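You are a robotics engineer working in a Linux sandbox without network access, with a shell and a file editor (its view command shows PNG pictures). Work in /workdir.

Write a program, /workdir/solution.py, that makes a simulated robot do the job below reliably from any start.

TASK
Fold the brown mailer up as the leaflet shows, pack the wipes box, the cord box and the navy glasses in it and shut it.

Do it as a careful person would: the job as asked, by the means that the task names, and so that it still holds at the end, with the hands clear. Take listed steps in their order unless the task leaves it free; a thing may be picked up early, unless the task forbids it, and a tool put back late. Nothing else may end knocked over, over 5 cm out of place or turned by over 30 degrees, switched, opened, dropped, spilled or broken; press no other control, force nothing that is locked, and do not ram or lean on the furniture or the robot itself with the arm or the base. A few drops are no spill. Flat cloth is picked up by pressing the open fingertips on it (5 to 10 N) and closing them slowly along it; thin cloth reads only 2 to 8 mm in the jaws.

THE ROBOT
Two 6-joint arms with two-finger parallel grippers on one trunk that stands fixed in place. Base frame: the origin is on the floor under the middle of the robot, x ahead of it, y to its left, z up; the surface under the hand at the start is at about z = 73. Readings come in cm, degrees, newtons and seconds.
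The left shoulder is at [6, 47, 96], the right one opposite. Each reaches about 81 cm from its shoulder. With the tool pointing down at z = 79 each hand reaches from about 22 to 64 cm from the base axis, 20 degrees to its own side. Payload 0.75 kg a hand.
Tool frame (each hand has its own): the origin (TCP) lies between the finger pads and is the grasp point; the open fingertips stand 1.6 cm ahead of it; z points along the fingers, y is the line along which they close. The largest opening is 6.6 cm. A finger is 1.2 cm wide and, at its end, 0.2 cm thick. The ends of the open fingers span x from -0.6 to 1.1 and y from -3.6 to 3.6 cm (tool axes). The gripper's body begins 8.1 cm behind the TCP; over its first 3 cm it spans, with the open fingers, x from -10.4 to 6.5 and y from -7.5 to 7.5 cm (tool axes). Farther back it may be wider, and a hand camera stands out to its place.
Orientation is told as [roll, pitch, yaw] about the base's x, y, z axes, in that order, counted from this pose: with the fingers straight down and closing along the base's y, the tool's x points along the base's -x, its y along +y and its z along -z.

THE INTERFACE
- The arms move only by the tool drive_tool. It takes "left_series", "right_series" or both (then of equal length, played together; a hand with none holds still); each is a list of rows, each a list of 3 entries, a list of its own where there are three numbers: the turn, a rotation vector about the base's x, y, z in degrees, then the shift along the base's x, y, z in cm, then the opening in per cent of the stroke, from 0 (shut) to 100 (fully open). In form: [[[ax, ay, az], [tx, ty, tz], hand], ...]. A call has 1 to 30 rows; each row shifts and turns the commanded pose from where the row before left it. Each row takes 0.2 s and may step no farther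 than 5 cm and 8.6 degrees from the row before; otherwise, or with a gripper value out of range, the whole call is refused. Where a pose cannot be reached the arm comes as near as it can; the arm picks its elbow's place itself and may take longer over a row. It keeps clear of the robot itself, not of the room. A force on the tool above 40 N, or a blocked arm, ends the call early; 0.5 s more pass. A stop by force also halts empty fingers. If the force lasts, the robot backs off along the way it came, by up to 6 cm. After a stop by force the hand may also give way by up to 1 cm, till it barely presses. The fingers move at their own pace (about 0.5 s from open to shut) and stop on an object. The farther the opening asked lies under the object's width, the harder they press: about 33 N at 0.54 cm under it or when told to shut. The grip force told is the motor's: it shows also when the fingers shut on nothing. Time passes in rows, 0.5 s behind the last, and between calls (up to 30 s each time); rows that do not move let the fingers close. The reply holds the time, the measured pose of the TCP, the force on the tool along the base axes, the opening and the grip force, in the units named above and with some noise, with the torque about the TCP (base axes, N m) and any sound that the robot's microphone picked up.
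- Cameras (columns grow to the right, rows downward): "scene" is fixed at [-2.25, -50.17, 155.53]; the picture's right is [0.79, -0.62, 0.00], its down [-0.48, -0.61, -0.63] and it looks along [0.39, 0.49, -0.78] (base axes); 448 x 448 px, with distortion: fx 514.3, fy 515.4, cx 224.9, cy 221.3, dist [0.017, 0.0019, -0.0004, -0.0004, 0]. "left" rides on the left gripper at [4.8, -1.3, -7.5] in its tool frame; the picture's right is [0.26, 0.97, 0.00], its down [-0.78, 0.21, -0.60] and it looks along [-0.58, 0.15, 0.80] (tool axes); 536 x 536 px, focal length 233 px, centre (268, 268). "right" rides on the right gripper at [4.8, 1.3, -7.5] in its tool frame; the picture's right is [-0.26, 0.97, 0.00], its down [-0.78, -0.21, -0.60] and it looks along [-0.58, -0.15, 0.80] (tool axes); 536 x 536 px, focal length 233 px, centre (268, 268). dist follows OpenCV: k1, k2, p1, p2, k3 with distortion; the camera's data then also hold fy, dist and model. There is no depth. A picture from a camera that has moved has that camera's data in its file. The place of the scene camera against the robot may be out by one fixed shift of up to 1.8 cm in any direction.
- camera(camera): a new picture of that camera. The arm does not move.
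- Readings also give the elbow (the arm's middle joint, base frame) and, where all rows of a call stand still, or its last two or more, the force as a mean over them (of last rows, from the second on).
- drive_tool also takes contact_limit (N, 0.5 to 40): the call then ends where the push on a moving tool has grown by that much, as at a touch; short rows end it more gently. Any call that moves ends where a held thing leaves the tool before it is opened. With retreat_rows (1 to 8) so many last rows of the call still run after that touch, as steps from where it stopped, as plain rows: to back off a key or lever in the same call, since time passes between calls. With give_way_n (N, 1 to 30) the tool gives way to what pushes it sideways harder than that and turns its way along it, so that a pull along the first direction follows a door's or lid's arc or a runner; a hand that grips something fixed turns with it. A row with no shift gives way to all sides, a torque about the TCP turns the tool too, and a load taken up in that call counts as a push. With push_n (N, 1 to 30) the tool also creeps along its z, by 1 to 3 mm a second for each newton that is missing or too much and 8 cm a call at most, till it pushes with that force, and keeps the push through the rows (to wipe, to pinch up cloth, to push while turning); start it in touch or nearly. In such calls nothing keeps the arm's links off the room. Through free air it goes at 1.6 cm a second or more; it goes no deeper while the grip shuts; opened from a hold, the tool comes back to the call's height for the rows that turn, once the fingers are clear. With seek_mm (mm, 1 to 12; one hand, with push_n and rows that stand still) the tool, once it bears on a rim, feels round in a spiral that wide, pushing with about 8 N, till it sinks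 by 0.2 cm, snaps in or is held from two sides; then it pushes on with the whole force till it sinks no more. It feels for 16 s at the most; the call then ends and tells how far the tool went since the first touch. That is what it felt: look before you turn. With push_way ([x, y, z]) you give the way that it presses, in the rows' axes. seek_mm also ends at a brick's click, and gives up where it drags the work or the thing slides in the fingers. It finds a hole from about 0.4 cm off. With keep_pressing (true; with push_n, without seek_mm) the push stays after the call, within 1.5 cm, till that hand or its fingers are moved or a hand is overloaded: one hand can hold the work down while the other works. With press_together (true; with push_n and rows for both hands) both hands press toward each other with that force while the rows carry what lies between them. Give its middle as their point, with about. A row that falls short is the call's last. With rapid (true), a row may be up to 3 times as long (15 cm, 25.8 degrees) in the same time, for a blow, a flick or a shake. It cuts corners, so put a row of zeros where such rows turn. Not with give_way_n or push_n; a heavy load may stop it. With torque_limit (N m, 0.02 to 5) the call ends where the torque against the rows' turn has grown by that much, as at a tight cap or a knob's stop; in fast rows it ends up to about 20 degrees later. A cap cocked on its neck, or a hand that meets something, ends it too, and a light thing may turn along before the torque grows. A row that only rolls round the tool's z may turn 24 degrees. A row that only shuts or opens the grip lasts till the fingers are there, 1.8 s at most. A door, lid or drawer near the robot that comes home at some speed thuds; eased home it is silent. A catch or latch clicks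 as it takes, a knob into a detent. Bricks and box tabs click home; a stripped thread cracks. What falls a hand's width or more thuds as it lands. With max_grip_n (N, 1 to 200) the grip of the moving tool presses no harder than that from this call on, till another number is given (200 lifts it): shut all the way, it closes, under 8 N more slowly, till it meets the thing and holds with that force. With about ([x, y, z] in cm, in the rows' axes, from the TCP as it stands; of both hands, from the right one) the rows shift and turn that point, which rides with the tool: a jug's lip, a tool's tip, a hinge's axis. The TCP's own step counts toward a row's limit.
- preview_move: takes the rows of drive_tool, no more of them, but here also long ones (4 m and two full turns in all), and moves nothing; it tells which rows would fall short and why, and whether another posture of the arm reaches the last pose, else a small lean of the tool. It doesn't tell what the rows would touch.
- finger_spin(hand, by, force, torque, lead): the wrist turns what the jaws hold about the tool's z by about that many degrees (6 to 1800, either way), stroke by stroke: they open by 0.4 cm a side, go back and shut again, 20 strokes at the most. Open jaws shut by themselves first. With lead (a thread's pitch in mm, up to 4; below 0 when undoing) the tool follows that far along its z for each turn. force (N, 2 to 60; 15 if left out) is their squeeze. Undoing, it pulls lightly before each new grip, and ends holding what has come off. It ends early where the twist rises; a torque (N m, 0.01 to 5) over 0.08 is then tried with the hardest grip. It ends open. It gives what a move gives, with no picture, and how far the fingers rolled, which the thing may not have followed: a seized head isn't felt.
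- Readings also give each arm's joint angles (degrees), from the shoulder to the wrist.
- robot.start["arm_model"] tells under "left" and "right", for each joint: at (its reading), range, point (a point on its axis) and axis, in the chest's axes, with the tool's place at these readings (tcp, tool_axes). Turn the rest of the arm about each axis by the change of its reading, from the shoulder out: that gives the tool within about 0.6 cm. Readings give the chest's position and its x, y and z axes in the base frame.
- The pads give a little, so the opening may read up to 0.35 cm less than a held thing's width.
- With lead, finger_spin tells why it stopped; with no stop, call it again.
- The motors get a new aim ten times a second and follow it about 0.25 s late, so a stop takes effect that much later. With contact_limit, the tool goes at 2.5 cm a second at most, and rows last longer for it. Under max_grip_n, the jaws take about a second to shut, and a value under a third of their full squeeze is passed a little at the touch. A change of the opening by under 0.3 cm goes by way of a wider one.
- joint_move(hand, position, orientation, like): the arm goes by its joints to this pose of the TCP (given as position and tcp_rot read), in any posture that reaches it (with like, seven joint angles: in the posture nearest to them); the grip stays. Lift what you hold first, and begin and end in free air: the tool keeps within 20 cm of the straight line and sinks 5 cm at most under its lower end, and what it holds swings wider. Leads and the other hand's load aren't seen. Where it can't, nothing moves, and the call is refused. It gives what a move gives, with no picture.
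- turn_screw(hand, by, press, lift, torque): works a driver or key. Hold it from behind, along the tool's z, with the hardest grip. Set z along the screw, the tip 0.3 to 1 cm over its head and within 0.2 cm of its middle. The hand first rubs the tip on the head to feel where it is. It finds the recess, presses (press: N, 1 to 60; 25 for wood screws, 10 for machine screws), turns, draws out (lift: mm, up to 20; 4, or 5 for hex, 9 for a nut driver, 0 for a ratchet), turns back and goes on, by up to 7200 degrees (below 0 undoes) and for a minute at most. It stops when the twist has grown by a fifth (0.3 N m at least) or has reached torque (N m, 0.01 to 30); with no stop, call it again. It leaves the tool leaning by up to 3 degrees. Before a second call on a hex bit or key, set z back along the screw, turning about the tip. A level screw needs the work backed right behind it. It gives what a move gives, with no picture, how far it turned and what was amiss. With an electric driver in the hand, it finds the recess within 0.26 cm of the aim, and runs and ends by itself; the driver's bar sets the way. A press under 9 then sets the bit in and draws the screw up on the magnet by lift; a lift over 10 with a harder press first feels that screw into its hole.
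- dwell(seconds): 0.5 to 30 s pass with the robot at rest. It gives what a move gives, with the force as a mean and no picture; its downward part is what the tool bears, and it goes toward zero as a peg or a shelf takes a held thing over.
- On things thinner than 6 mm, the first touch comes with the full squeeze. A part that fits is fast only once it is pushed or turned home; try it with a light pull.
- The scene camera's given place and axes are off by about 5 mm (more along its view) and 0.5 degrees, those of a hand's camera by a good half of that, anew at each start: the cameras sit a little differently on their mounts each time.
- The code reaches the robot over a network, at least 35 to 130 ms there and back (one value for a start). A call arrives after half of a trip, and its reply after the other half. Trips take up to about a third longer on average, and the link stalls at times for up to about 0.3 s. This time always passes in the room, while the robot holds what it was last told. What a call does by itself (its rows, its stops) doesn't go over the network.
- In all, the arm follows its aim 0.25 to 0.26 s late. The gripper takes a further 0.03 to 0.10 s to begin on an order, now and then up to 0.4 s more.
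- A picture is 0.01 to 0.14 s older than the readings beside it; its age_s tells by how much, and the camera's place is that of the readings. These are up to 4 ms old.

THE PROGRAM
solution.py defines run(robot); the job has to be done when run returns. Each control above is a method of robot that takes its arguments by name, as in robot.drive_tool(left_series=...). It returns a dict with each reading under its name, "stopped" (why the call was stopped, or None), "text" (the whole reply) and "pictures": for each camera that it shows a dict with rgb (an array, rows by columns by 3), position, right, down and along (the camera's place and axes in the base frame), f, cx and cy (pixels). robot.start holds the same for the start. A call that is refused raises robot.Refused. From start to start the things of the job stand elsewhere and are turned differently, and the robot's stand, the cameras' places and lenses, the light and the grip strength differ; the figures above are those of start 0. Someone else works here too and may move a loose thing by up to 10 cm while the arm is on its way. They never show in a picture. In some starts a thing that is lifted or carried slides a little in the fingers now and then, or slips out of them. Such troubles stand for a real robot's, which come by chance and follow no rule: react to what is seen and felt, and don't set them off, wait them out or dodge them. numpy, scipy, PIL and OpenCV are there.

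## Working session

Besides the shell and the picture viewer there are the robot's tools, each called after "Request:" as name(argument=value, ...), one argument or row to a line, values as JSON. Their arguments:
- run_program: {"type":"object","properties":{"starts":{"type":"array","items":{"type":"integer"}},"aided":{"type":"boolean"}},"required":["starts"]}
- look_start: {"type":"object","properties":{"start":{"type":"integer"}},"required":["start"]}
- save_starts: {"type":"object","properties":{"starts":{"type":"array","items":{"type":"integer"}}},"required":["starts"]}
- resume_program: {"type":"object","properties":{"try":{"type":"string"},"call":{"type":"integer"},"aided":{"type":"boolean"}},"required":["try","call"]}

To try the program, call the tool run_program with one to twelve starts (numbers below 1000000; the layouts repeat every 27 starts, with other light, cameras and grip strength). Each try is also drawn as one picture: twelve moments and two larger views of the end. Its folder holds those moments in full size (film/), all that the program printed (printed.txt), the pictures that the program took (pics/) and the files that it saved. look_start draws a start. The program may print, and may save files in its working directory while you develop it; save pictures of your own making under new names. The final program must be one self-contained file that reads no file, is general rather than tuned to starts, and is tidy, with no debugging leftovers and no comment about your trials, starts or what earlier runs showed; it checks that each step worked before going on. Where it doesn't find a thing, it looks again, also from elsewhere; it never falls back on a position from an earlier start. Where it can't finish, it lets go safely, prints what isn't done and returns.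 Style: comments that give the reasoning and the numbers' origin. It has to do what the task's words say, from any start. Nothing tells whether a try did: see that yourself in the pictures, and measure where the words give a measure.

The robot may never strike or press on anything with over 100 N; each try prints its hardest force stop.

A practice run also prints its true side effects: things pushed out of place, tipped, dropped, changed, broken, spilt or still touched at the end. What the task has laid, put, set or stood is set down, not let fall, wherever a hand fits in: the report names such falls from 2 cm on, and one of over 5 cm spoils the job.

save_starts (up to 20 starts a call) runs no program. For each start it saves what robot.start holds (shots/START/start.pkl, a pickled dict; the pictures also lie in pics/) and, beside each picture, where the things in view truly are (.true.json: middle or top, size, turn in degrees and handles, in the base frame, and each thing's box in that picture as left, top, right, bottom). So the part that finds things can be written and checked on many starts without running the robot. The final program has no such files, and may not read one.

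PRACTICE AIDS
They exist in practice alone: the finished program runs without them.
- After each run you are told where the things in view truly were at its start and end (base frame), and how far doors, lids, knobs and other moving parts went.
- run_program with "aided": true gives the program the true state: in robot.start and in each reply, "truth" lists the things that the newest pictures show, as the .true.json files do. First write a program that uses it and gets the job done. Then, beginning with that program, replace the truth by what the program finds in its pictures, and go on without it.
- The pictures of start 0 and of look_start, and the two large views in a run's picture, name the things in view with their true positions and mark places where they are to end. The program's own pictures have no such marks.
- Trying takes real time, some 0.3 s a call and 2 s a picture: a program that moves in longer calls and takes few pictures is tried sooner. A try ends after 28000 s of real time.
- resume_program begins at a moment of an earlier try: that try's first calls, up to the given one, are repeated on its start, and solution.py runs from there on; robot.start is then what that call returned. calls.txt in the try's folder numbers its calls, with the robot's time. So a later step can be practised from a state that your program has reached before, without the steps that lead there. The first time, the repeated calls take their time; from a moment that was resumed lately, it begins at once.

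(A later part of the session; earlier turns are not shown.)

```bash
cd /workdir && ls && wc -l src/*.py && cat src/d_3pack.py
```

```text
__pycache__
d
dev
mk
out
p
pics
q
r
runs
shots
solution.py
src
start0
   347 src/a_core.py
   145 src/b_model.py
   224 src/c_1view.py
   198 src/c_2track.py
   107 src/c_3things.py
   245 src/d_1hands.py
   368 src/d_2fold.py
   266 src/d_3pack.py
   172 src/d_4shut.py
  2072 total


# ---------------------------------------------------------------- packing

GRIP = 8        # newtons: ample for 40 g, and gentle on the glasses and the cartons
SEARCH = [(54, -22), (54, -37), (34, -38), (34, -23), (54, 20), (50, 33), (34, 24), (60, 8), (60, -8), (44, -52)]
OPEN_TRAY = {**dict.fromkeys(PANELS, 90), "base": 0, "lid": -19, "tuck": 0, ("wing", LEFT): 0, ("wing", RIGHT): 0}
Grip = namedtuple("Grip", "side point axes")


def gripping(grip, place, gap=0.0):
    """The hand's pose for a grip on a thing at a place."""
    return Pose(place.foot + rot_z(place.yaw) @ grip.point, rot_z(place.yaw) @ grip.axes, gap)


def at_height(pose, height):
    return shifted(pose, (TABLE + height - pose.tip[2]) * Z)


class Packer(Folder):
    def __init__(self, robot):
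        super().__init__(robot)
        self.ground = None
        self.places = {}    # where each thing that is still to be packed was last seen
        self.source = None  # the pose in which the last thing was gripped

    def withdraw(self):
        """Before letting go, put back what a hand still carries."""
        for side, arm in self.arms.items():
            if side in self.rig.loads and arm.opening > 1:
                way = self.route(side, at_height(arm.goal, 9.5), at_height(self.source, 9.5))
                self.rig.move({side: [*way, self.source]}, pace=1.5)
        super().withdraw()

    def nearer_hand(self, point):
        return LEFT if point[1] > self.mailer.centre[1] else RIGHT

    def overlook(self, point):
        """A picture of the table round a point: from above, or aslant where the hand cannot get over it."""
        side = self.nearer_hand(point)
        for aside in range(0, 30, 4):
            y = point[1] + side * aside
            farthest = shoulder(side)[0] + np.sqrt(54 ** 2 - min(abs(y - shoulder(side)[1]), 47) ** 2)
            pose = Pose(vec(np.clip(point[0], 30, farthest), y, TABLE + 17), aim(90 * side, 90), STROKE)
            if aside or point[0] > farthest + 8:
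                pose = watching(side, vec(np.clip(point[0] - 8, 24, farthest - 3), y + 5 * side, TABLE + 25), vec(*point[:2], TABLE))
            sight = np.linspace(pose.tip, vec(*point[:2], TABLE), 12)[:-4]
            if min(self.clearance(side, pose), self.mailer.distance(sight), self.arms[side].slack(pose)) > 2.5:
                break
        self.travel({side: pose})
        return self.view(side)

    def find(self, thing):
        """Look for a thing where it lay last, then wherever a part of it shows, then all over the table."""
        points, followed = ([self.places[thing].foot] if thing in self.places else []) + SEARCH, []
        while points:
            whole, place = spot_thing(self.overlook(points.pop(0)), thing)
            if whole:
                self.places[thing] = place
                DEV_THING(thing, place)
                return place
            if place and len(followed) < 8 and all(np.linalg.norm(place.foot - foot) > 3 for foot in followed):
                followed.append(place.foot)
                points.insert(0, place.foot)
        raise Trouble(f"the {thing.name} was not found")

    def ease(self, grip, place, mailer):
        """How much room the joints and the hand have in a grip on a thing at a place; under 0.7 is too little."""
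        pose, arm = gripping(grip, place, STROKE), self.arms[grip.side]
        room = min(arm.slack(pose), arm.slack(shifted(pose, 9 * Z))) / 2
        if room < 0.7:
            return room
        hand = np.vstack([hand_points(grip.side, shifted(pose, up * Z)) for up in (0, 7)])
        return min(room, mailer.distance(hand), deck_distance(hand), 3)

    def best_grip(self, thing, place, mailer):
        """How to take a thing beside the mailer, if it can be: a box across its width, the glasses across one rim."""
        if thing is GLASSES:
            holds, points = [aim(0, 90, 0), aim(0, 90, 180)], [vec(-3.2, 0, 0.9), vec(3.2, 0, 0.9)]
        else:
            holds, points = [aim(heading, 70, roll) for heading in (0, 180) for roll in (0, 180)], [vec(0, 0, 0.55)]

        def merit(grip):
            pose = gripping(grip, place, STROKE)
            # The leaflet stands behind the work, from x = 59 on, and leans back by half its height.
            ahead = ((hand_points(grip.side, pose) - TABLE * Z) @ vec(1, 0, -0.5)).max() - 57
            return (self.ease(grip, place, mailer) - abs(self.arms[grip.side].joints_for(pose)[5]) / 200
                    + grip.side * place.foot[1] / 20 - max(ahead, 0) / 3)

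        grips = itertools.starmap(Grip, itertools.product(SIDES, points, holds))
        return max((grip for grip in grips if self.ease(grip, place, mailer) > 0.7), key=merit, default=None)

    def pick(self, thing, place, grip, attempt):
        """Grip a thing, with two last looks on the way down. Gives its place."""
        side = grip.side
        self.travel({side: shifted(gripping(grip, place, STROKE), 7 * Z)}, 0, 0.3)
        for last in (False, True):
            whole, seen = spot_thing(self.view(side), thing)
            rep(f'hover {whole} {seen and (seen.foot - place.foot)[:2]}')
            there = seen and np.linalg.norm(seen.foot - place.foot) < 2.5
            if not there and (whole or attempt % 2 == 0):
                self.places[thing] = seen or place
                raise Trouble(f"the {thing.name} is no longer where it was")
            if whole and (not last or np.linalg.norm(seen.foot - place.foot) > 0.5):
                place = Place(seen.foot, place.yaw + wrap(seen.yaw - place.yaw, 180))
            DEV_THING(thing, place)
            pose = gripping(grip, place, STROKE)
            self.place({side: at_height(pose, thing.size[2] + 1.2)}, within=0.2)
        self.place({side: pose}, pace=1.0, within=0.25)
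        self.go({side: pose._replace(gap=0.0)}, rest=5, max_grip_n=GRIP)
        rep('grip', side)
        if abs(self.arms[side].opening - thing.size[1] + 0.2) > 0.6:
            raise Trouble(f"the {thing.name} was missed")
        self.rig.loads[side] = (skin([corners_of(thing, place)]) - pose.tip) @ pose.axes
        self.source = pose._replace(gap=0.0)
        return place

    def put(self, side, pose):
        """Lower what the hand holds till it rests, and open the fingers a little."""
        self.go({side: [shifted(pose, Z), pose._replace(push=-2 * Z)]}, pace=0.8)
        rep('set', side)
        self.rig.loads.clear()
        self.go({side: pose._replace(gap=self.arms[side].opening + 1.0)}, rest=2, max_grip_n=200)

    def on_top(self, thing, start, place):
        """The hand that slides a box from a start, and its pose with the box at a place. It leans as the reach demands."""
        side = self.nearer_hand(start.foot)
        reach = start.foot - shoulder(side)
        axes = aim(atan2(reach[1], reach[0]), np.interp(np.hypot(*reach[:2]), (52, 70, 76), (70, 50, 36)))
        return side, Pose(place.foot + thing.size[2] * Z - axes @ lowest_spot(axes, 0), axes, 2.4)

    def free_place(self, thing, places, barred, tray, ease=2.5):
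        """The nearest place outside the barred cells where a thing has room, and can be gripped beside the tray."""
        ground, place = self.ground, places[thing]
        grip = self.best_grip(thing, place, self.mailer)
        others = ground.cover([corners_of(other, there, 1.0) for other, there in places.items() if other is not thing])
        taken = ground.clutter | grown(~ground.table, 2) | others | ground.cover(self.mailer.corners())
        # What can be gripped is carried over the blank and the other things; anything else has to slide.
        in_way = (ground.clutter if grip else taken) & ~ground.cover([corners_of(thing, place, 0.5)])
        options = []
        for spin in range(-60, 61, 15) if grip else [0]:
            feet = ground.room_for(corners_of(thing, Place(0, place.yaw + spin), 1.2), taken | barred)
            options += [(np.linalg.norm(foot - place.foot) + abs(spin) / 15, Place(foot, place.yaw + spin)) for foot in feet]
        for _, new in sorted(options, key=lambda option: option[0])[:600]:
            hold = grip or self.best_grip(thing, new, tray)
            way = np.vstack([corners_of(thing, place), corners_of(thing, new)])
            if (hold and self.ease(hold, new, tray) > ease and not (ground.cover([way]) & in_way).any()
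                    and (grip or self.mailer.distance(hand_points(*self.on_top(thing, place, new))) > 1)):
                return new
        return None

    def move_aside(self, thing, barred, tray, attempt):
        """Take a thing to the nearest free place. A box that is too far off to grip slides under the fingertips."""
        place = self.find(thing)
        grip = self.best_grip(thing, place, self.mailer)
        new = self.free_place(thing, self.places, barred, tray, 2.5 - 0.5 * attempt)
        if not new:
            raise Trouble(f"there is no room for the {thing.name}")
        rep(f'aside {new}')
        if grip:
            place = self.pick(thing, place, grip, attempt)
            self.go({grip.side: [shifted(gripping(grip, there), 3.5 * Z) for there in (place, new)]}, pace=1.5)
            self.put(grip.side, gripping(grip, new))
        else:
            (side, first), (_, last) = (self.on_top(thing, place, there) for there in (place, new))
            load, pull = -(8 + 2 * attempt) * Z, 3 * unit(new.foot - place.foot)
            self.travel({side: shifted(first, Z)}, 4, 0.3)
            self.go({side: [first, first._replace(push=load)]}, pace=0.7)
            rep('on top', side)
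            self.go({side: last._replace(push=load + pull)}, pace=0.7)
            rep('slid', side)
            self.go({side: [last._replace(push=load), shifted(last, 2 * Z)]}, pace=0.7, free=True)
        self.places[thing] = new
        self.find(thing)

    def work_area(self, y, hand):
        """The cells which the blank and the low parts of the hands pass over, for folding at that y."""
        def patch(x, us, vs):
            return np.array([(x + u, y + v) for u in us for v in vs])

        stages = [self.mailer.toward(NEAR, y, share).corners() for share in np.linspace(0, 1, 4)]
        swept = [np.vstack(panel) for panel in zip(*stages)] + [patch(NEAR, (0, FAR - NEAR + 5.5), (-SIDE_END, SIDE_END))]
        # Fingers get under the side strips' ends, and a camera passes low beside the tuck flap.
        return grown(self.ground.cover(swept), 1) | self.ground.cover(
            [patch(FAR, (-4.5, 2), (-27.3, 27.3)), patch(NEAR, (18.5, 24), (0, 20 * hand))])

    def make_room(self, views):
        """Choose how far to the left to fold and which hand lifts the lid, and move aside what is to be packed
        if it lies there."""
        def in_way(thing, area):
            return (self.ground.cover([corners_of(thing, self.places[thing])]) & area).sum() > 2

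        def tray(plan):
            return Mailer(FAR, plan[0], 0, OPEN_TRAY)

        def cost(plan):
            area = self.work_area(*plan)
            under = self.ground.cover([np.array([(FAR + u, plan[0] + v) for u in (-4, 2) for v in (-25, 25)])])
            return (abs(plan[0] - plan[1]) / 8 + sum(in_way(thing, area) for thing in THINGS)
                    + (area & grown(self.ground.clutter, 2)).sum() / 30 + (under & ~self.ground.table).sum() / 8)

        def can_clear(plan):
            places, area = dict(self.places), self.work_area(*plan)
            for thing in THINGS:
                if in_way(thing, area):
                    places[thing] = self.free_place(thing, places, area, tray(plan))
                    if not places[thing]:
                        return False
            return True

        def needs_fetching(thing):
            return (not self.best_grip(thing, self.places[thing], tray(plan))
                    and self.free_place(thing, self.places, area, tray(plan)))

        views = views + [self.overlook(point) for point in SEARCH[:6]]
        for thing in THINGS:
            sightings = (spot_thing(view, thing) for view in views[::-1])
            self.places[thing] = next((place for whole, place in sightings if whole), None) or self.find(thing)
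        self.ground = Ground(views, self.mailer, self.places)
        # Both arms can do all steps while the mailer is within 7 cm of the middle.
        plans = sorted(((y * hand, hand) for y in range(-2, 8) for hand in SIDES), key=cost)
        plan = next((plan for plan in plans if can_clear(plan)), plans[0])
        area = self.work_area(*plan)
        rep(f'spot {plan} cost {cost(plan):.1f}')
        for thing in THINGS:
            self.until(lambda _: not in_way(thing, area), self.move_aside, thing, area, tray(plan))
        # What would be out of reach later is easier to fetch now, while the lid is not in the way.
        for thing in filter(needs_fetching, THINGS):
            self.until(lambda _: not (in_way(thing, area) or needs_fetching(thing)), self.move_aside, thing, area, tray(plan))
        return plan

    def berth(self, thing, grip):
        """The hand's pose that lays the boxes side by side on the bottom, or the glasses across them."""
        mailer = self.mailer
        if thing is not GLASSES:
            foot = mailer.centre + mailer.axes @ vec(0.3, 3.1 if thing is CORD else -3.1, CARD)
            return gripping(grip, Place(foot, mailer.yaw + (0 if grip.axes[0, 2] > 0 else 180)))
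        foot = mailer.centre + mailer.axes @ vec(0.4, 0, CARD + WIPES.size[2] + 0.3)
        pose = max((gripping(grip, Place(foot, mailer.yaw + yaw)) for yaw in (90, -90)), key=self.arms[grip.side].slack)
        # Leaning the hand toward the robot keeps it off the lid.
        return pose._replace(axes=turn(-8 * mailer.axes[:, 1]) @ pose.axes)

    def is_packed(self, thing, views):
        if any(lies_inside(view, thing, self.mailer) for view in views if view.place[2] > TABLE + 16):
            del self.places[thing]
        return thing not in self.places

    def pack(self, thing, attempt):
        # After a slip the thing may have dropped into the tray.
        if attempt and self.is_packed(thing, self.look()):
            return
        place = self.find(thing)
        grip = self.best_grip(thing, place, self.mailer)
        if not grip:
            return self.move_aside(thing, False, self.mailer, attempt)
        self.pick(thing, place, grip, attempt)
        side, arm = grip.side, self.arms[grip.side]
        self.go({side: shifted(arm.goal, 7 * Z)}, pace=1.5)
        self.travel({side: shifted(at_height(self.berth(thing, grip), 9.5), -2 * self.mailer.axes[:, 0])})
        self.glance()
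        goal = self.berth(thing, grip)
        self.place({side: at_height(goal, 8.5)})
        self.put(side, goal)
        over = shifted(at_height(arm.goal, 9.5), -2 * self.mailer.axes[:, 0])
        self.go({side: [at_height(arm.goal, 8.5), over, over._replace(gap=STROKE)]}, pace=1.5, rest=2, free=True)
        self.is_packed(thing, [self.view(side), *self.look()])
```

```bash
cd /workdir && cat src/d_1hands.py
```

```text
# ---------------------------------------------------------------- getting about and looking

CORNER = 0.55       # half the width of a fingertip
TRIES = 4
# The left hand's tip, heading, dip and roll for the first pictures. The wrist is turned in many
# ways, so that each joint's miscount shows by itself.
SURVEY = ((34, 12, 20, 0, 80, 0), (28, 17, 12, -90, 90, -45), (41, 13, 18, -60, 60, 0), (37, 13, 18, -30, 65, 170),
          (40, 24, 13, -120, 30, 0), (34, 24, 11, -90, 45, -135), (41, 13, 14, -120, 30, 180), (35, 25, 16, -65, 45, 140))
# Two places for a camera beside the mailer, some 30 degrees apart as seen from it.
STATIONS = ((-2, 27, 24), (13, 31, 15))


def lowest_spot(axes, gap):
    """The corner of the fingertips that meets a level surface first."""
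    return vec(0.4 - CORNER * np.tanh(30 * axes[2, 0]), -gap / 2 * np.tanh(30 * axes[2, 1]), 0)


def deck_distance(points):
    """The robot's deck ends at x = 17.6 and has its top at z = 83.3."""
    return np.maximum(points[:, 0] - 17.6, points[:, 2] - 83.3).min()


def watching(side, eye, target):
    """The pose that aims a hand's camera at a target; the fingers leave the most in view 8 degrees off their line."""
    sight = target - eye
    axes = aim(atan2(sight[1], sight[0]), atan2(-sight[2], np.hypot(*sight[:2])) + 8)
    return Pose(eye - axes @ (mount(side)[0] - TIP * Z), axes, STROKE)


class Hands:
    """Moves the hands round the mailer, and keeps up with how it lies."""

    def __init__(self, robot):
        self.rig = Rig(robot)
        self.arms = self.rig.arms
        self.mailer = None  # as it should be now
        self.seen = None    # as it was at the last full look
        self.halted = False
        self.holds = {}     # where on the mailer a hand holds it down
        self.spot = None    # where the mailer has to lie for the work in hand

    def go(self, paths, **options):
        self.halted = False
        if not self.rig.move(paths, **options):
            raise Trouble("an arm was stopped")

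    def work(self, paths, **options):
        """A stroke against the card. After a stop close to its end, the further strokes are left out, up to the
        move that lets go."""
        holding = {side: arm.goal._replace(push=0.8 * arm.goal.push) for side, arm in self.arms.items() if side not in paths}
        if not self.halted and not self.rig.move(paths, **options):
            self.halted = True
            rep('!! halted', *SIDES)
            if holding:     # a stop ends the other hand's push too
                self.rig.move(holding)
            if any(self.arms[side].miss(end_of(path)) > 3 for side, path in paths.items()):
                raise Trouble("an arm was stopped")

    def place(self, paths, **options):
        if not self.rig.place(paths, **options):
            raise Trouble("an arm was stopped")

    def clearance(self, side, pose):
        """How far a hand and its load keep from the mailer, the deck, and things up to 2 cm high on the table."""
        points = hand_points(side, pose)
        if side in self.rig.loads:
            points = np.vstack([points, self.rig.loads[side] @ pose.axes.T + pose.tip])
        return min(self.mailer.distance(points), deck_distance(points), points[:, 2].min() - TABLE - 2)

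    def route(self, side, start, end):
        """The way between two poses that keeps clear best: straight, or round the side."""
        arm, ways = self.arms[side], [[start, end]]
        other = KDTree(hand_points(-side, self.arms[-side].goal))
        for v, z in itertools.product((22, 30), (11,) if self.rig.loads else (16, 11)):
            hub = self.mailer.pose(side, (-3, v, z), start.axes).tip
            middle = arm.between(start, end, 0.5)._replace(tip=hub)
            wide = [shifted(pose, side * Y * np.clip(side * (hub - pose.tip)[1], 0, 12)) for pose in (start, end)]
            ways += [[start, middle, end], [start, start._replace(tip=hub), end._replace(tip=hub), end],
                     [start, wide[0], middle, wide[1], end]]
        best, least = None, np.inf
        for way in ways:
            risk = 0.0
            for a, b in zip(way, way[1:]):
                count = int(max(np.linalg.norm(b.tip - a.tip) / 2.5, arm.swing(a, b) / 12)) + 1
                for pose in (arm.between(a, b, (k + 0.5) / count) for k in range(count) if risk < least):
                    room = min(self.clearance(side, pose), arm.slack(pose) / 3 + 2,
                               other.query(hand_points(side, pose), distance_upper_bound=3)[0].min() - 1)
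                    risk += max(0.0, 1.8 - room) ** 3
            if risk < least:
                best, least = way, risk
            if least < 0.2:
                break
        DEV_ROUTE(locals())
        return best

    def travel(self, targets, approach=0.0, within=2.0):
        """Bring hands to poses in free air: out along the fingers, across, and in along the fingers."""
        paths = {}
        for side, target in targets.items():
            here = backed(self.arms[side].goal, 0)
            clear = next((pose for pose in (backed(here, distance) for distance in range(8))
                          if self.clearance(side, pose) > 2), backed(here, 8))
            slowing = [backed(target, distance) for distance in (3, 1.5, 0.5, 0) if distance < approach]
            paths[side] = [here, *self.route(side, clear, backed(target, approach)), *slowing]
            self.holds.pop(side, None)
        self.place(paths, within=within, pace=4.0)

    def withdraw(self):
        """Let go of whatever the hands hold or press on, and back them off."""
        order = sorted(self.arms.items(), key=lambda item: item[0] in self.holds)
        self.rig.loads, self.halted, self.holds = {}, False, {}
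        for side, arm in order:
            pose = arm.pose()._replace(gap=min(arm.opening + 1.5, STROKE) if arm.opening > 0.1 else 0.0)
            self.rig.move({side: pose}, rest=2, max_grip_n=200)
            if self.mailer and self.clearance(side, pose) < 2:
                self.rig.move({side: backed(pose, 5)}, pace=1.5, free=True)

    def view(self, side):
        picture = self.rig.robot.camera(camera=NAME[side])["pictures"][NAME[side]]
        return View(self.arms[side], picture, self.arms[-side])

    def survey(self):
        """Calibrate on the flat blank, if need be from further places. Gives the pictures."""
        views = []
        for x, y in ((0, 0), (-3, 4), (3, -4)):
            for *tip, heading, dip, roll in SURVEY:
                self.rig.move({side: Mailer(x, y, 0).pose(side, tip, aim(heading, dip, roll), STROKE) for side in SIDES},
                              pace=4.0, rest=1, free=True)
                views += [self.view(side) for side in SIDES]
            self.mailer = self.seen = calibrate(views)
            if self.mailer:
                return views
        raise Trouble("the flat mailer was not found")

    def lookout(self, side, station=STATIONS[0], target=(2, 0, 2)):
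        """The pose for a picture of the mailer. The stations go with it only as far as the arms reach them well."""
        origin = vec(*np.clip(self.mailer.centre[:2], (30, -7), (40, 7)), TABLE)
        return watching(side, origin + vec(1, side, 1) * station, self.mailer.centre + self.mailer.axes @ target)

    def look(self, expected=None):
        """Look at the mailer with the free hands; `expected` gives the creases that were just worked on."""
        self.mailer = self.mailer.folded(expected or {})
        corners = dict(zip(PANELS, self.mailer.corners()))
        middle = np.mean([corners[name].mean(0) for name in expected or ["lid"]], 0)
        target = np.minimum(0.6 * (middle - self.mailer.centre) @ self.mailer.axes, (12, 12, 4))
        views = [self.view(side) for side in self.holds]
        free = [side for side in SIDES if side not in self.holds]
        for station in STATIONS[::-1]:
            self.travel({side: self.lookout(side, station, target) for side in free})
            views += [self.view(side) for side in free]
        self.follow(views, self.seen)
        self.seen = self.mailer
        return views

    def glance(self):
        """Check on the mailer from where the hands are."""
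        self.follow([self.view(side) for side in SIDES], self.mailer)

    def follow(self, views, before):
        expected, found = self.mailer, track(views, self.mailer, before)
        if not found:
            raise Trouble("the mailer was not recognised")
        self.mailer = found
        if (self.holds or self.rig.loads) and np.linalg.norm(found.centre - expected.centre) > 2.5:
            raise Trouble("the mailer has been pushed away")

    def realign(self):
        """Bring the mailer to its spot, square to the robot. The arms reach all of it only within these bounds."""
        for attempt in range(TRIES if self.spot else 0):
            ahead, aside = self.mailer.centre[:2] - self.spot
            if -1.1 < ahead < 1.4 and abs(aside) < 2 and abs(self.mailer.yaw) < 6:
                return
            self.drag(attempt)

    def drag(self, attempt):
        """Slide the mailer under the fingertips: pressed on a side that lies flat, on the base beside one that is
        half raised, or on the top of one that stands."""
        def pressing(side, share):
            mailer = start.toward(*self.spot, share)
            outer = start.angles["outer", side]
            if start.angles["back"] < 5:
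                point, heading, dip, roll = (8, 12, CARD), -90, 68, 180
            elif outer < 15:
                point, heading, dip, roll = (0, 15.0, CARD), -90, 68 if start.angles["back"] < 45 else 52, 180
            elif outer < 75:
                point, heading, dip, roll = (-0.3, 1.5, CARD), 0, 78, 180
            else:
                point, heading, dip, roll = (-1.7, 9.55, WALL + CARD), -90, 40, 0
            axes = aim(heading - side * mailer.yaw, dip, roll)
            return mailer.pose(side, point, axes, spot=lowest_spot(axes, 0))

        start = self.mailer
        self.travel({side: shifted(pressing(side, 0), 1.5 * Z) for side in SIDES}, 6, 0.3)
        paths, load = {}, -(10 + 2 * attempt) * Z
        for side in SIDES:
            poses = [pressing(side, share) for share in np.linspace(0, 1, 5)]
            way = poses[-1].tip - poses[-2].tip
            pull = (5.0 + attempt) * way / (np.linalg.norm(way) + 0.05)
            paths[side] = [poses[0], poses[0]._replace(push=load), *(pose._replace(push=pull + load) for pose in poses[1:])]
        self.work(paths, pace=0.7)
        rep('dragged', *SIDES)
        self.go({side: [arm.pose()._replace(push=load), shifted(arm.pose(), 2 * Z)] for side, arm in self.arms.items()},
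                pace=0.7, free=True)
        self.mailer = start.toward(*self.spot, 1)
        self.look()

    def until(self, done, step, *args):
        """Repeat a step till the mailer is seen to be as it should. Each step is told its try's number."""
        upset = None
        for attempt in range(TRIES + 1):
            try:
                if upset:
                    self.withdraw()
                    self.look()
                    upset = None
                # Once a fold has been tried again, a little less will do.
                if done({name: angle * (1 + 0.025 * max(attempt - 1, 0)) for name, angle in self.mailer.angles.items()}):
                    return
                if attempt < TRIES:
                    rep(f"== {step.__name__}{args} {attempt}")
                    self.realign()
                    step(*args, attempt)
            except Trouble as trouble:
                rep(f"!! {trouble}", *SIDES)
                upset = trouble
        raise Trouble(f"the step '{step.__name__.replace('_', ' ')}' failed {TRIES} times")

    def hold_down(self, side, point, axes=aim(-90, 58, 180), gap=0.0):
        """Press the blank on the table with both fingertips; 22 N hold against a push of 10 N."""
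        if self.holds.get(side) == point:
            return
        if -side in self.holds:
            self.travel({-side: self.lookout(-side)})
        pose = self.mailer.pose(side, (*point, CARD), axes, gap, spot=lowest_spot(axes, gap))
        self.travel({side: shifted(pose, 1.2 * Z)}, 8, 0.3)
        self.go({side: [pose, pose._replace(push=-22 * Z)]}, pace=0.5)
        # Friction adds to the reading, which has to keep well under the 40 N that stop the robot.
        excess = np.linalg.norm(self.arms[side].force) - 24
        if excess > 2:
            self.go({side: pose._replace(push=(min(excess, 6) - 22) * Z)})
        self.holds[side] = point
        rep("held", side)
        self.glance()
```

```bash
cd /workdir && cat src/d_4shut.py
```

```text
# ---------------------------------------------------------------- shutting

class Job(Packer):
    def __init__(self, robot):
        super().__init__(robot)
        self.undone = ["folding the mailer", *(f"packing the {thing.name}" for thing in THINGS), "shutting the lid"]

    def on_tuck(self, side, **angles):
        return self.mailer.folded(angles).on(side, "tuck", (25.0, 4.6), tool_axes(vec(-sin(12), -cos(12), 0), X))

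    def on_wing(self, side, angle):
        return self.mailer.folded({("wing", LEFT): angle}).on(
            side, ("wing", LEFT), (15.7, 11.6), tool_axes(vec(-sin(55), -cos(55), 0), Y))

    def clip(self, side, angle, behind, out=0.0, radius=3.4, **angles):
        """One fingertip on a wing that stands at an angle, the other behind the lid."""
        _, v, z = Mailer(0, 0, 0, {("wing", LEFT): angle}).point(("wing", LEFT), 0, WING_CREASE + radius, 0)
        return self.mailer.folded(angles).on(side, "lid", (16.6, v + out + 0.1, (z - behind) / 2),
                                             tool_axes(vec(-sin(30), -cos(30), 0), X), z + behind)

    def pinch(self, side, pose):
        self.travel({side: pose._replace(gap=3.5)}, 7, 0.25)
        self.go({side: pose}, rest=2, max_grip_n=200)
        rep('pinch', side)
        if self.arms[side].opening < CARD / 3:
            raise Trouble("the fingers missed the card")

    def let_go(self, side):
        pose = self.arms[side].goal._replace(gap=3.0, push=np.zeros(3))
        self.go({side: pose}, rest=2)
        self.go({side: backed(pose, 7)}, free=True)
        rep('let go')

    def crease_tuck(self, side, attempt):
        """Twist the tuck flap over. The other hand holds the lid by a wing, or the box would swing up."""
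        start = self.mailer.angles["tuck"]
        self.pinch(-side, self.on_wing(-side, self.mailer.angles["wing", -side]))
        self.pinch(side, self.on_tuck(side))
        self.go({side: [self.on_tuck(side, tuck=angle) for angle in np.linspace(start, 118 + 4 * attempt, 8)]})
        rep('tuck', side)
        self.go({side: [self.on_tuck(side, tuck=angle) for angle in (100, 85, 70, 56)]})
        self.let_go(side)
        self.let_go(-side)
        self.look({"tuck": 55})

    def fold_wing(self, side, lower, attempt):
        """Twist a wing half way, then clip it flat on the lid so that it stays square.

        With `lower`, the clip then also swings the lid down and back, which leaves it leaning forward.
        """
        start = self.mailer.angles["wing", side]
        self.pinch(-side, self.on_tuck(-side))
        if start < 35:
            self.pinch(side, self.on_wing(side, start))
            self.go({side: [self.on_wing(side, angle) for angle in (*np.linspace(start, 96, 6), 80, 62, 48)]})
            self.let_go(side)
            start = 48
        self.mailer = self.mailer.folded({("wing", side): start})
        radius = np.interp(start, (55, 80), (3.4, 5.8))
        self.travel({side: self.clip(side, start - 5, np.interp(start, (55, 80), (1.5, 0.6)), 4, radius)}, 0, 0.3)
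        self.place({side: self.clip(side, start - 5, 1.5, 1)}, within=0.2)
        self.go({side: [self.clip(side, angle, 1.5) for angle in (50, 70, 90, 105)]}, pace=0.5)
        rep('105', side)
        self.go({side: [self.clip(side, angle, 0.0) for angle in (125, 145, 160, 168)]}, pace=0.3)
        self.go({side: self.clip(side, 170, 0.0)._replace(gap=0.0)}, rest=8 + 6 * attempt, max_grip_n=12)
        rep('clip', side)
        lid = self.mailer.angles["lid"]
        if lower:
            self.let_go(-side)
            way = [self.clip(side, 170, 0.0, lid=angle)._replace(gap=0.0, push=-2 * Z)
                   for angle in (*np.linspace(lid, 58, 6), 46, 35, 24)]
            self.go({side: way[:6]})
            rep('58', side)
            self.go({side: way[6:]})
            lid = 24
        self.go({side: [self.clip(side, *stage, lid=lid) for stage in (
            (160, 0.1, 0, 3.4), (140, 0.3, 0, 4.4), (110, 0.5, 0, 5.8), (90, 0.6, 1, 5.8), (90, 0.6, 7, 5.8))]},
            pace=0.7, free=True)
        if not lower:
            self.let_go(-side)
        self.look({("wing", side): 95, "lid": lid})

    def on_lid(self, side, lid, force):
        point = self.mailer.folded({"lid": lid}).point("lid", TUCK_CREASE - 4.2, 1.0, 0)
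        return self.mailer.pose(side, point, rot_y(np.interp(lid, (68, 85), (0, 12))) @ aim(-90, 62), 6.0, -force * Z, (0, 3.0, 0))

    def enter_tuck(self, side):
        """Pinch over the ridge of lid and tuck flap, and steer the flap in behind the front wall."""
        def ridge(tuck, lid, gap=6.0, pitch=0.0, force=0.0, clear=0.0):
            near = self.mailer.folded({"tuck": tuck, "lid": lid}).point("tuck", TUCK_CREASE + 3.4, 1.0, -clear)
            push = force * vec(-cos(lid + tuck), 0, -sin(lid + tuck) - 0.3)
            return self.mailer.pose(side, near, rot_y(-pitch) @ aim(-90, 62 + 0.35 * pitch), gap, push, (0, -gap / 2, 0))

        # The other hand holds the box down by the top of a side wall, ahead of where the wing comes down.
        axes = aim(-90, 38)
        hold = self.mailer.pose(-side, (-1.7, 9.55, 6.6), axes, 4.6, spot=lowest_spot(axes, 0))
        self.travel({-side: shifted(hold, 0.8 * Z)}, 4, 0.12)
        self.go({-side: [hold, hold._replace(push=-18 * Z)]}, pace=0.5)
        self.holds[-side] = (-1.7, 9.55)
        rep('held', -side)
        self.glance()
        tuck, lid = self.mailer.angles["tuck"], self.mailer.angles["lid"]
        self.travel({side: ridge(tuck, lid, clear=1.0)}, 2, 0.2)
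        self.go({side: [ridge(tuck, lid), ridge(tuck + 15, 42, force=1.5), ridge(95, 46, force=3), ridge(112, 48, force=4)]},
                pace=0.4, rest=1, max_grip_n=200)
        rep('112', side)
        self.go({side: [ridge(118, 54, 4.6, 14, 4), ridge(118, 60, 4.3, 20, 3), ridge(116, 66, 4.3, 24, 3)]},
                pace=0.3, turn_pace=3, rest=1)
        rep('entered', side)
        # The lid has to be held down before the pinch opens, or the flap springs out again.
        self.go({side: [self.arms[side].goal._replace(push=self.mailer.axes @ vec(1.5, 0, -7)),
                        self.on_lid(side, 68, 7), self.on_lid(side, 76, 6)]}, pace=0.5, rest=1)
        rep('76', side)
        self.go({-side: backed(hold, 5)}, pace=1, free=True)
        self.holds.clear()

    def shut_lid(self, side, attempt):
        """Press the lid shut, once the tuck flap is behind the front wall."""
        lid = self.mailer.angles["lid"]
        if lid < 66:
            self.enter_tuck(side)
        else:
            self.travel({side: shifted(self.on_lid(side, lid, 0), Z)}, 3, 0.3)
        self.work({side: [self.on_lid(side, 85, 6), self.on_lid(side, 91, 8 + 2 * attempt)]}, pace=0.5, rest=2)
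        rep('shut', side)
        self.go({side: shifted(self.on_lid(side, 91, 0), 6 * Z)}, pace=1, free=True)
        self.look({"back": 90, "lid": 90, "tuck": 90})

    def is_shut(self):
        angles = self.mailer.angles
        return angles["back"] + angles["lid"] > 174 and angles["tuck"] > 80

    def shut(self):
        """Steps 6 and 7 of the leaflet: wings and tuck flap folded, lid shut."""
        self.until(lambda angles: angles["tuck"] > 42, self.crease_tuck, RIGHT)
        self.until(lambda angles: angles["wing", LEFT] > 85, self.fold_wing, LEFT, False)
        self.until(lambda angles: angles["wing", RIGHT] > 85 and angles["lid"] > 10, self.fold_wing, RIGHT, True)
        # The lowered lid is in the way of dragging, and one hand reaches it well within 4 cm of the spot.
        if np.linalg.norm(self.mailer.centre[:2] - self.spot) < 4 and abs(self.mailer.yaw) < 12:
            self.spot = None
        self.until(lambda _: self.is_shut(), self.shut_lid, RIGHT)

    def do(self):
        self.fold_tray(*self.make_room(self.survey()))
        self.undone.pop(0)
        self.holds.clear()
        self.look()
        for thing in THINGS:
            self.until(lambda _: thing not in self.places, self.pack, thing)
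            self.undone.pop(0)
        self.shut()
        self.undone.pop(0)

    def stand_clear(self):
        """Let go, and lift both hands well away from the work."""
        self.withdraw()
        for side, arm in self.arms.items():
            raised = at_height(arm.goal, max(arm.goal.tip[2] - TABLE, 16))
            self.rig.move({side: [shifted(raised, 4 * side * Y), shifted(raised, 10 * side * Y)]}, free=True)


def run(robot):
    job = Job(robot)
    try:
        job.do()
    except (Trouble, robot.Refused) as trouble:
        print(f"Stopped because {trouble}. Not done: {', '.join(job.undone)}.")
        job.stand_clear()
    else:
        print("The mailer is folded, packed and shut.")
```

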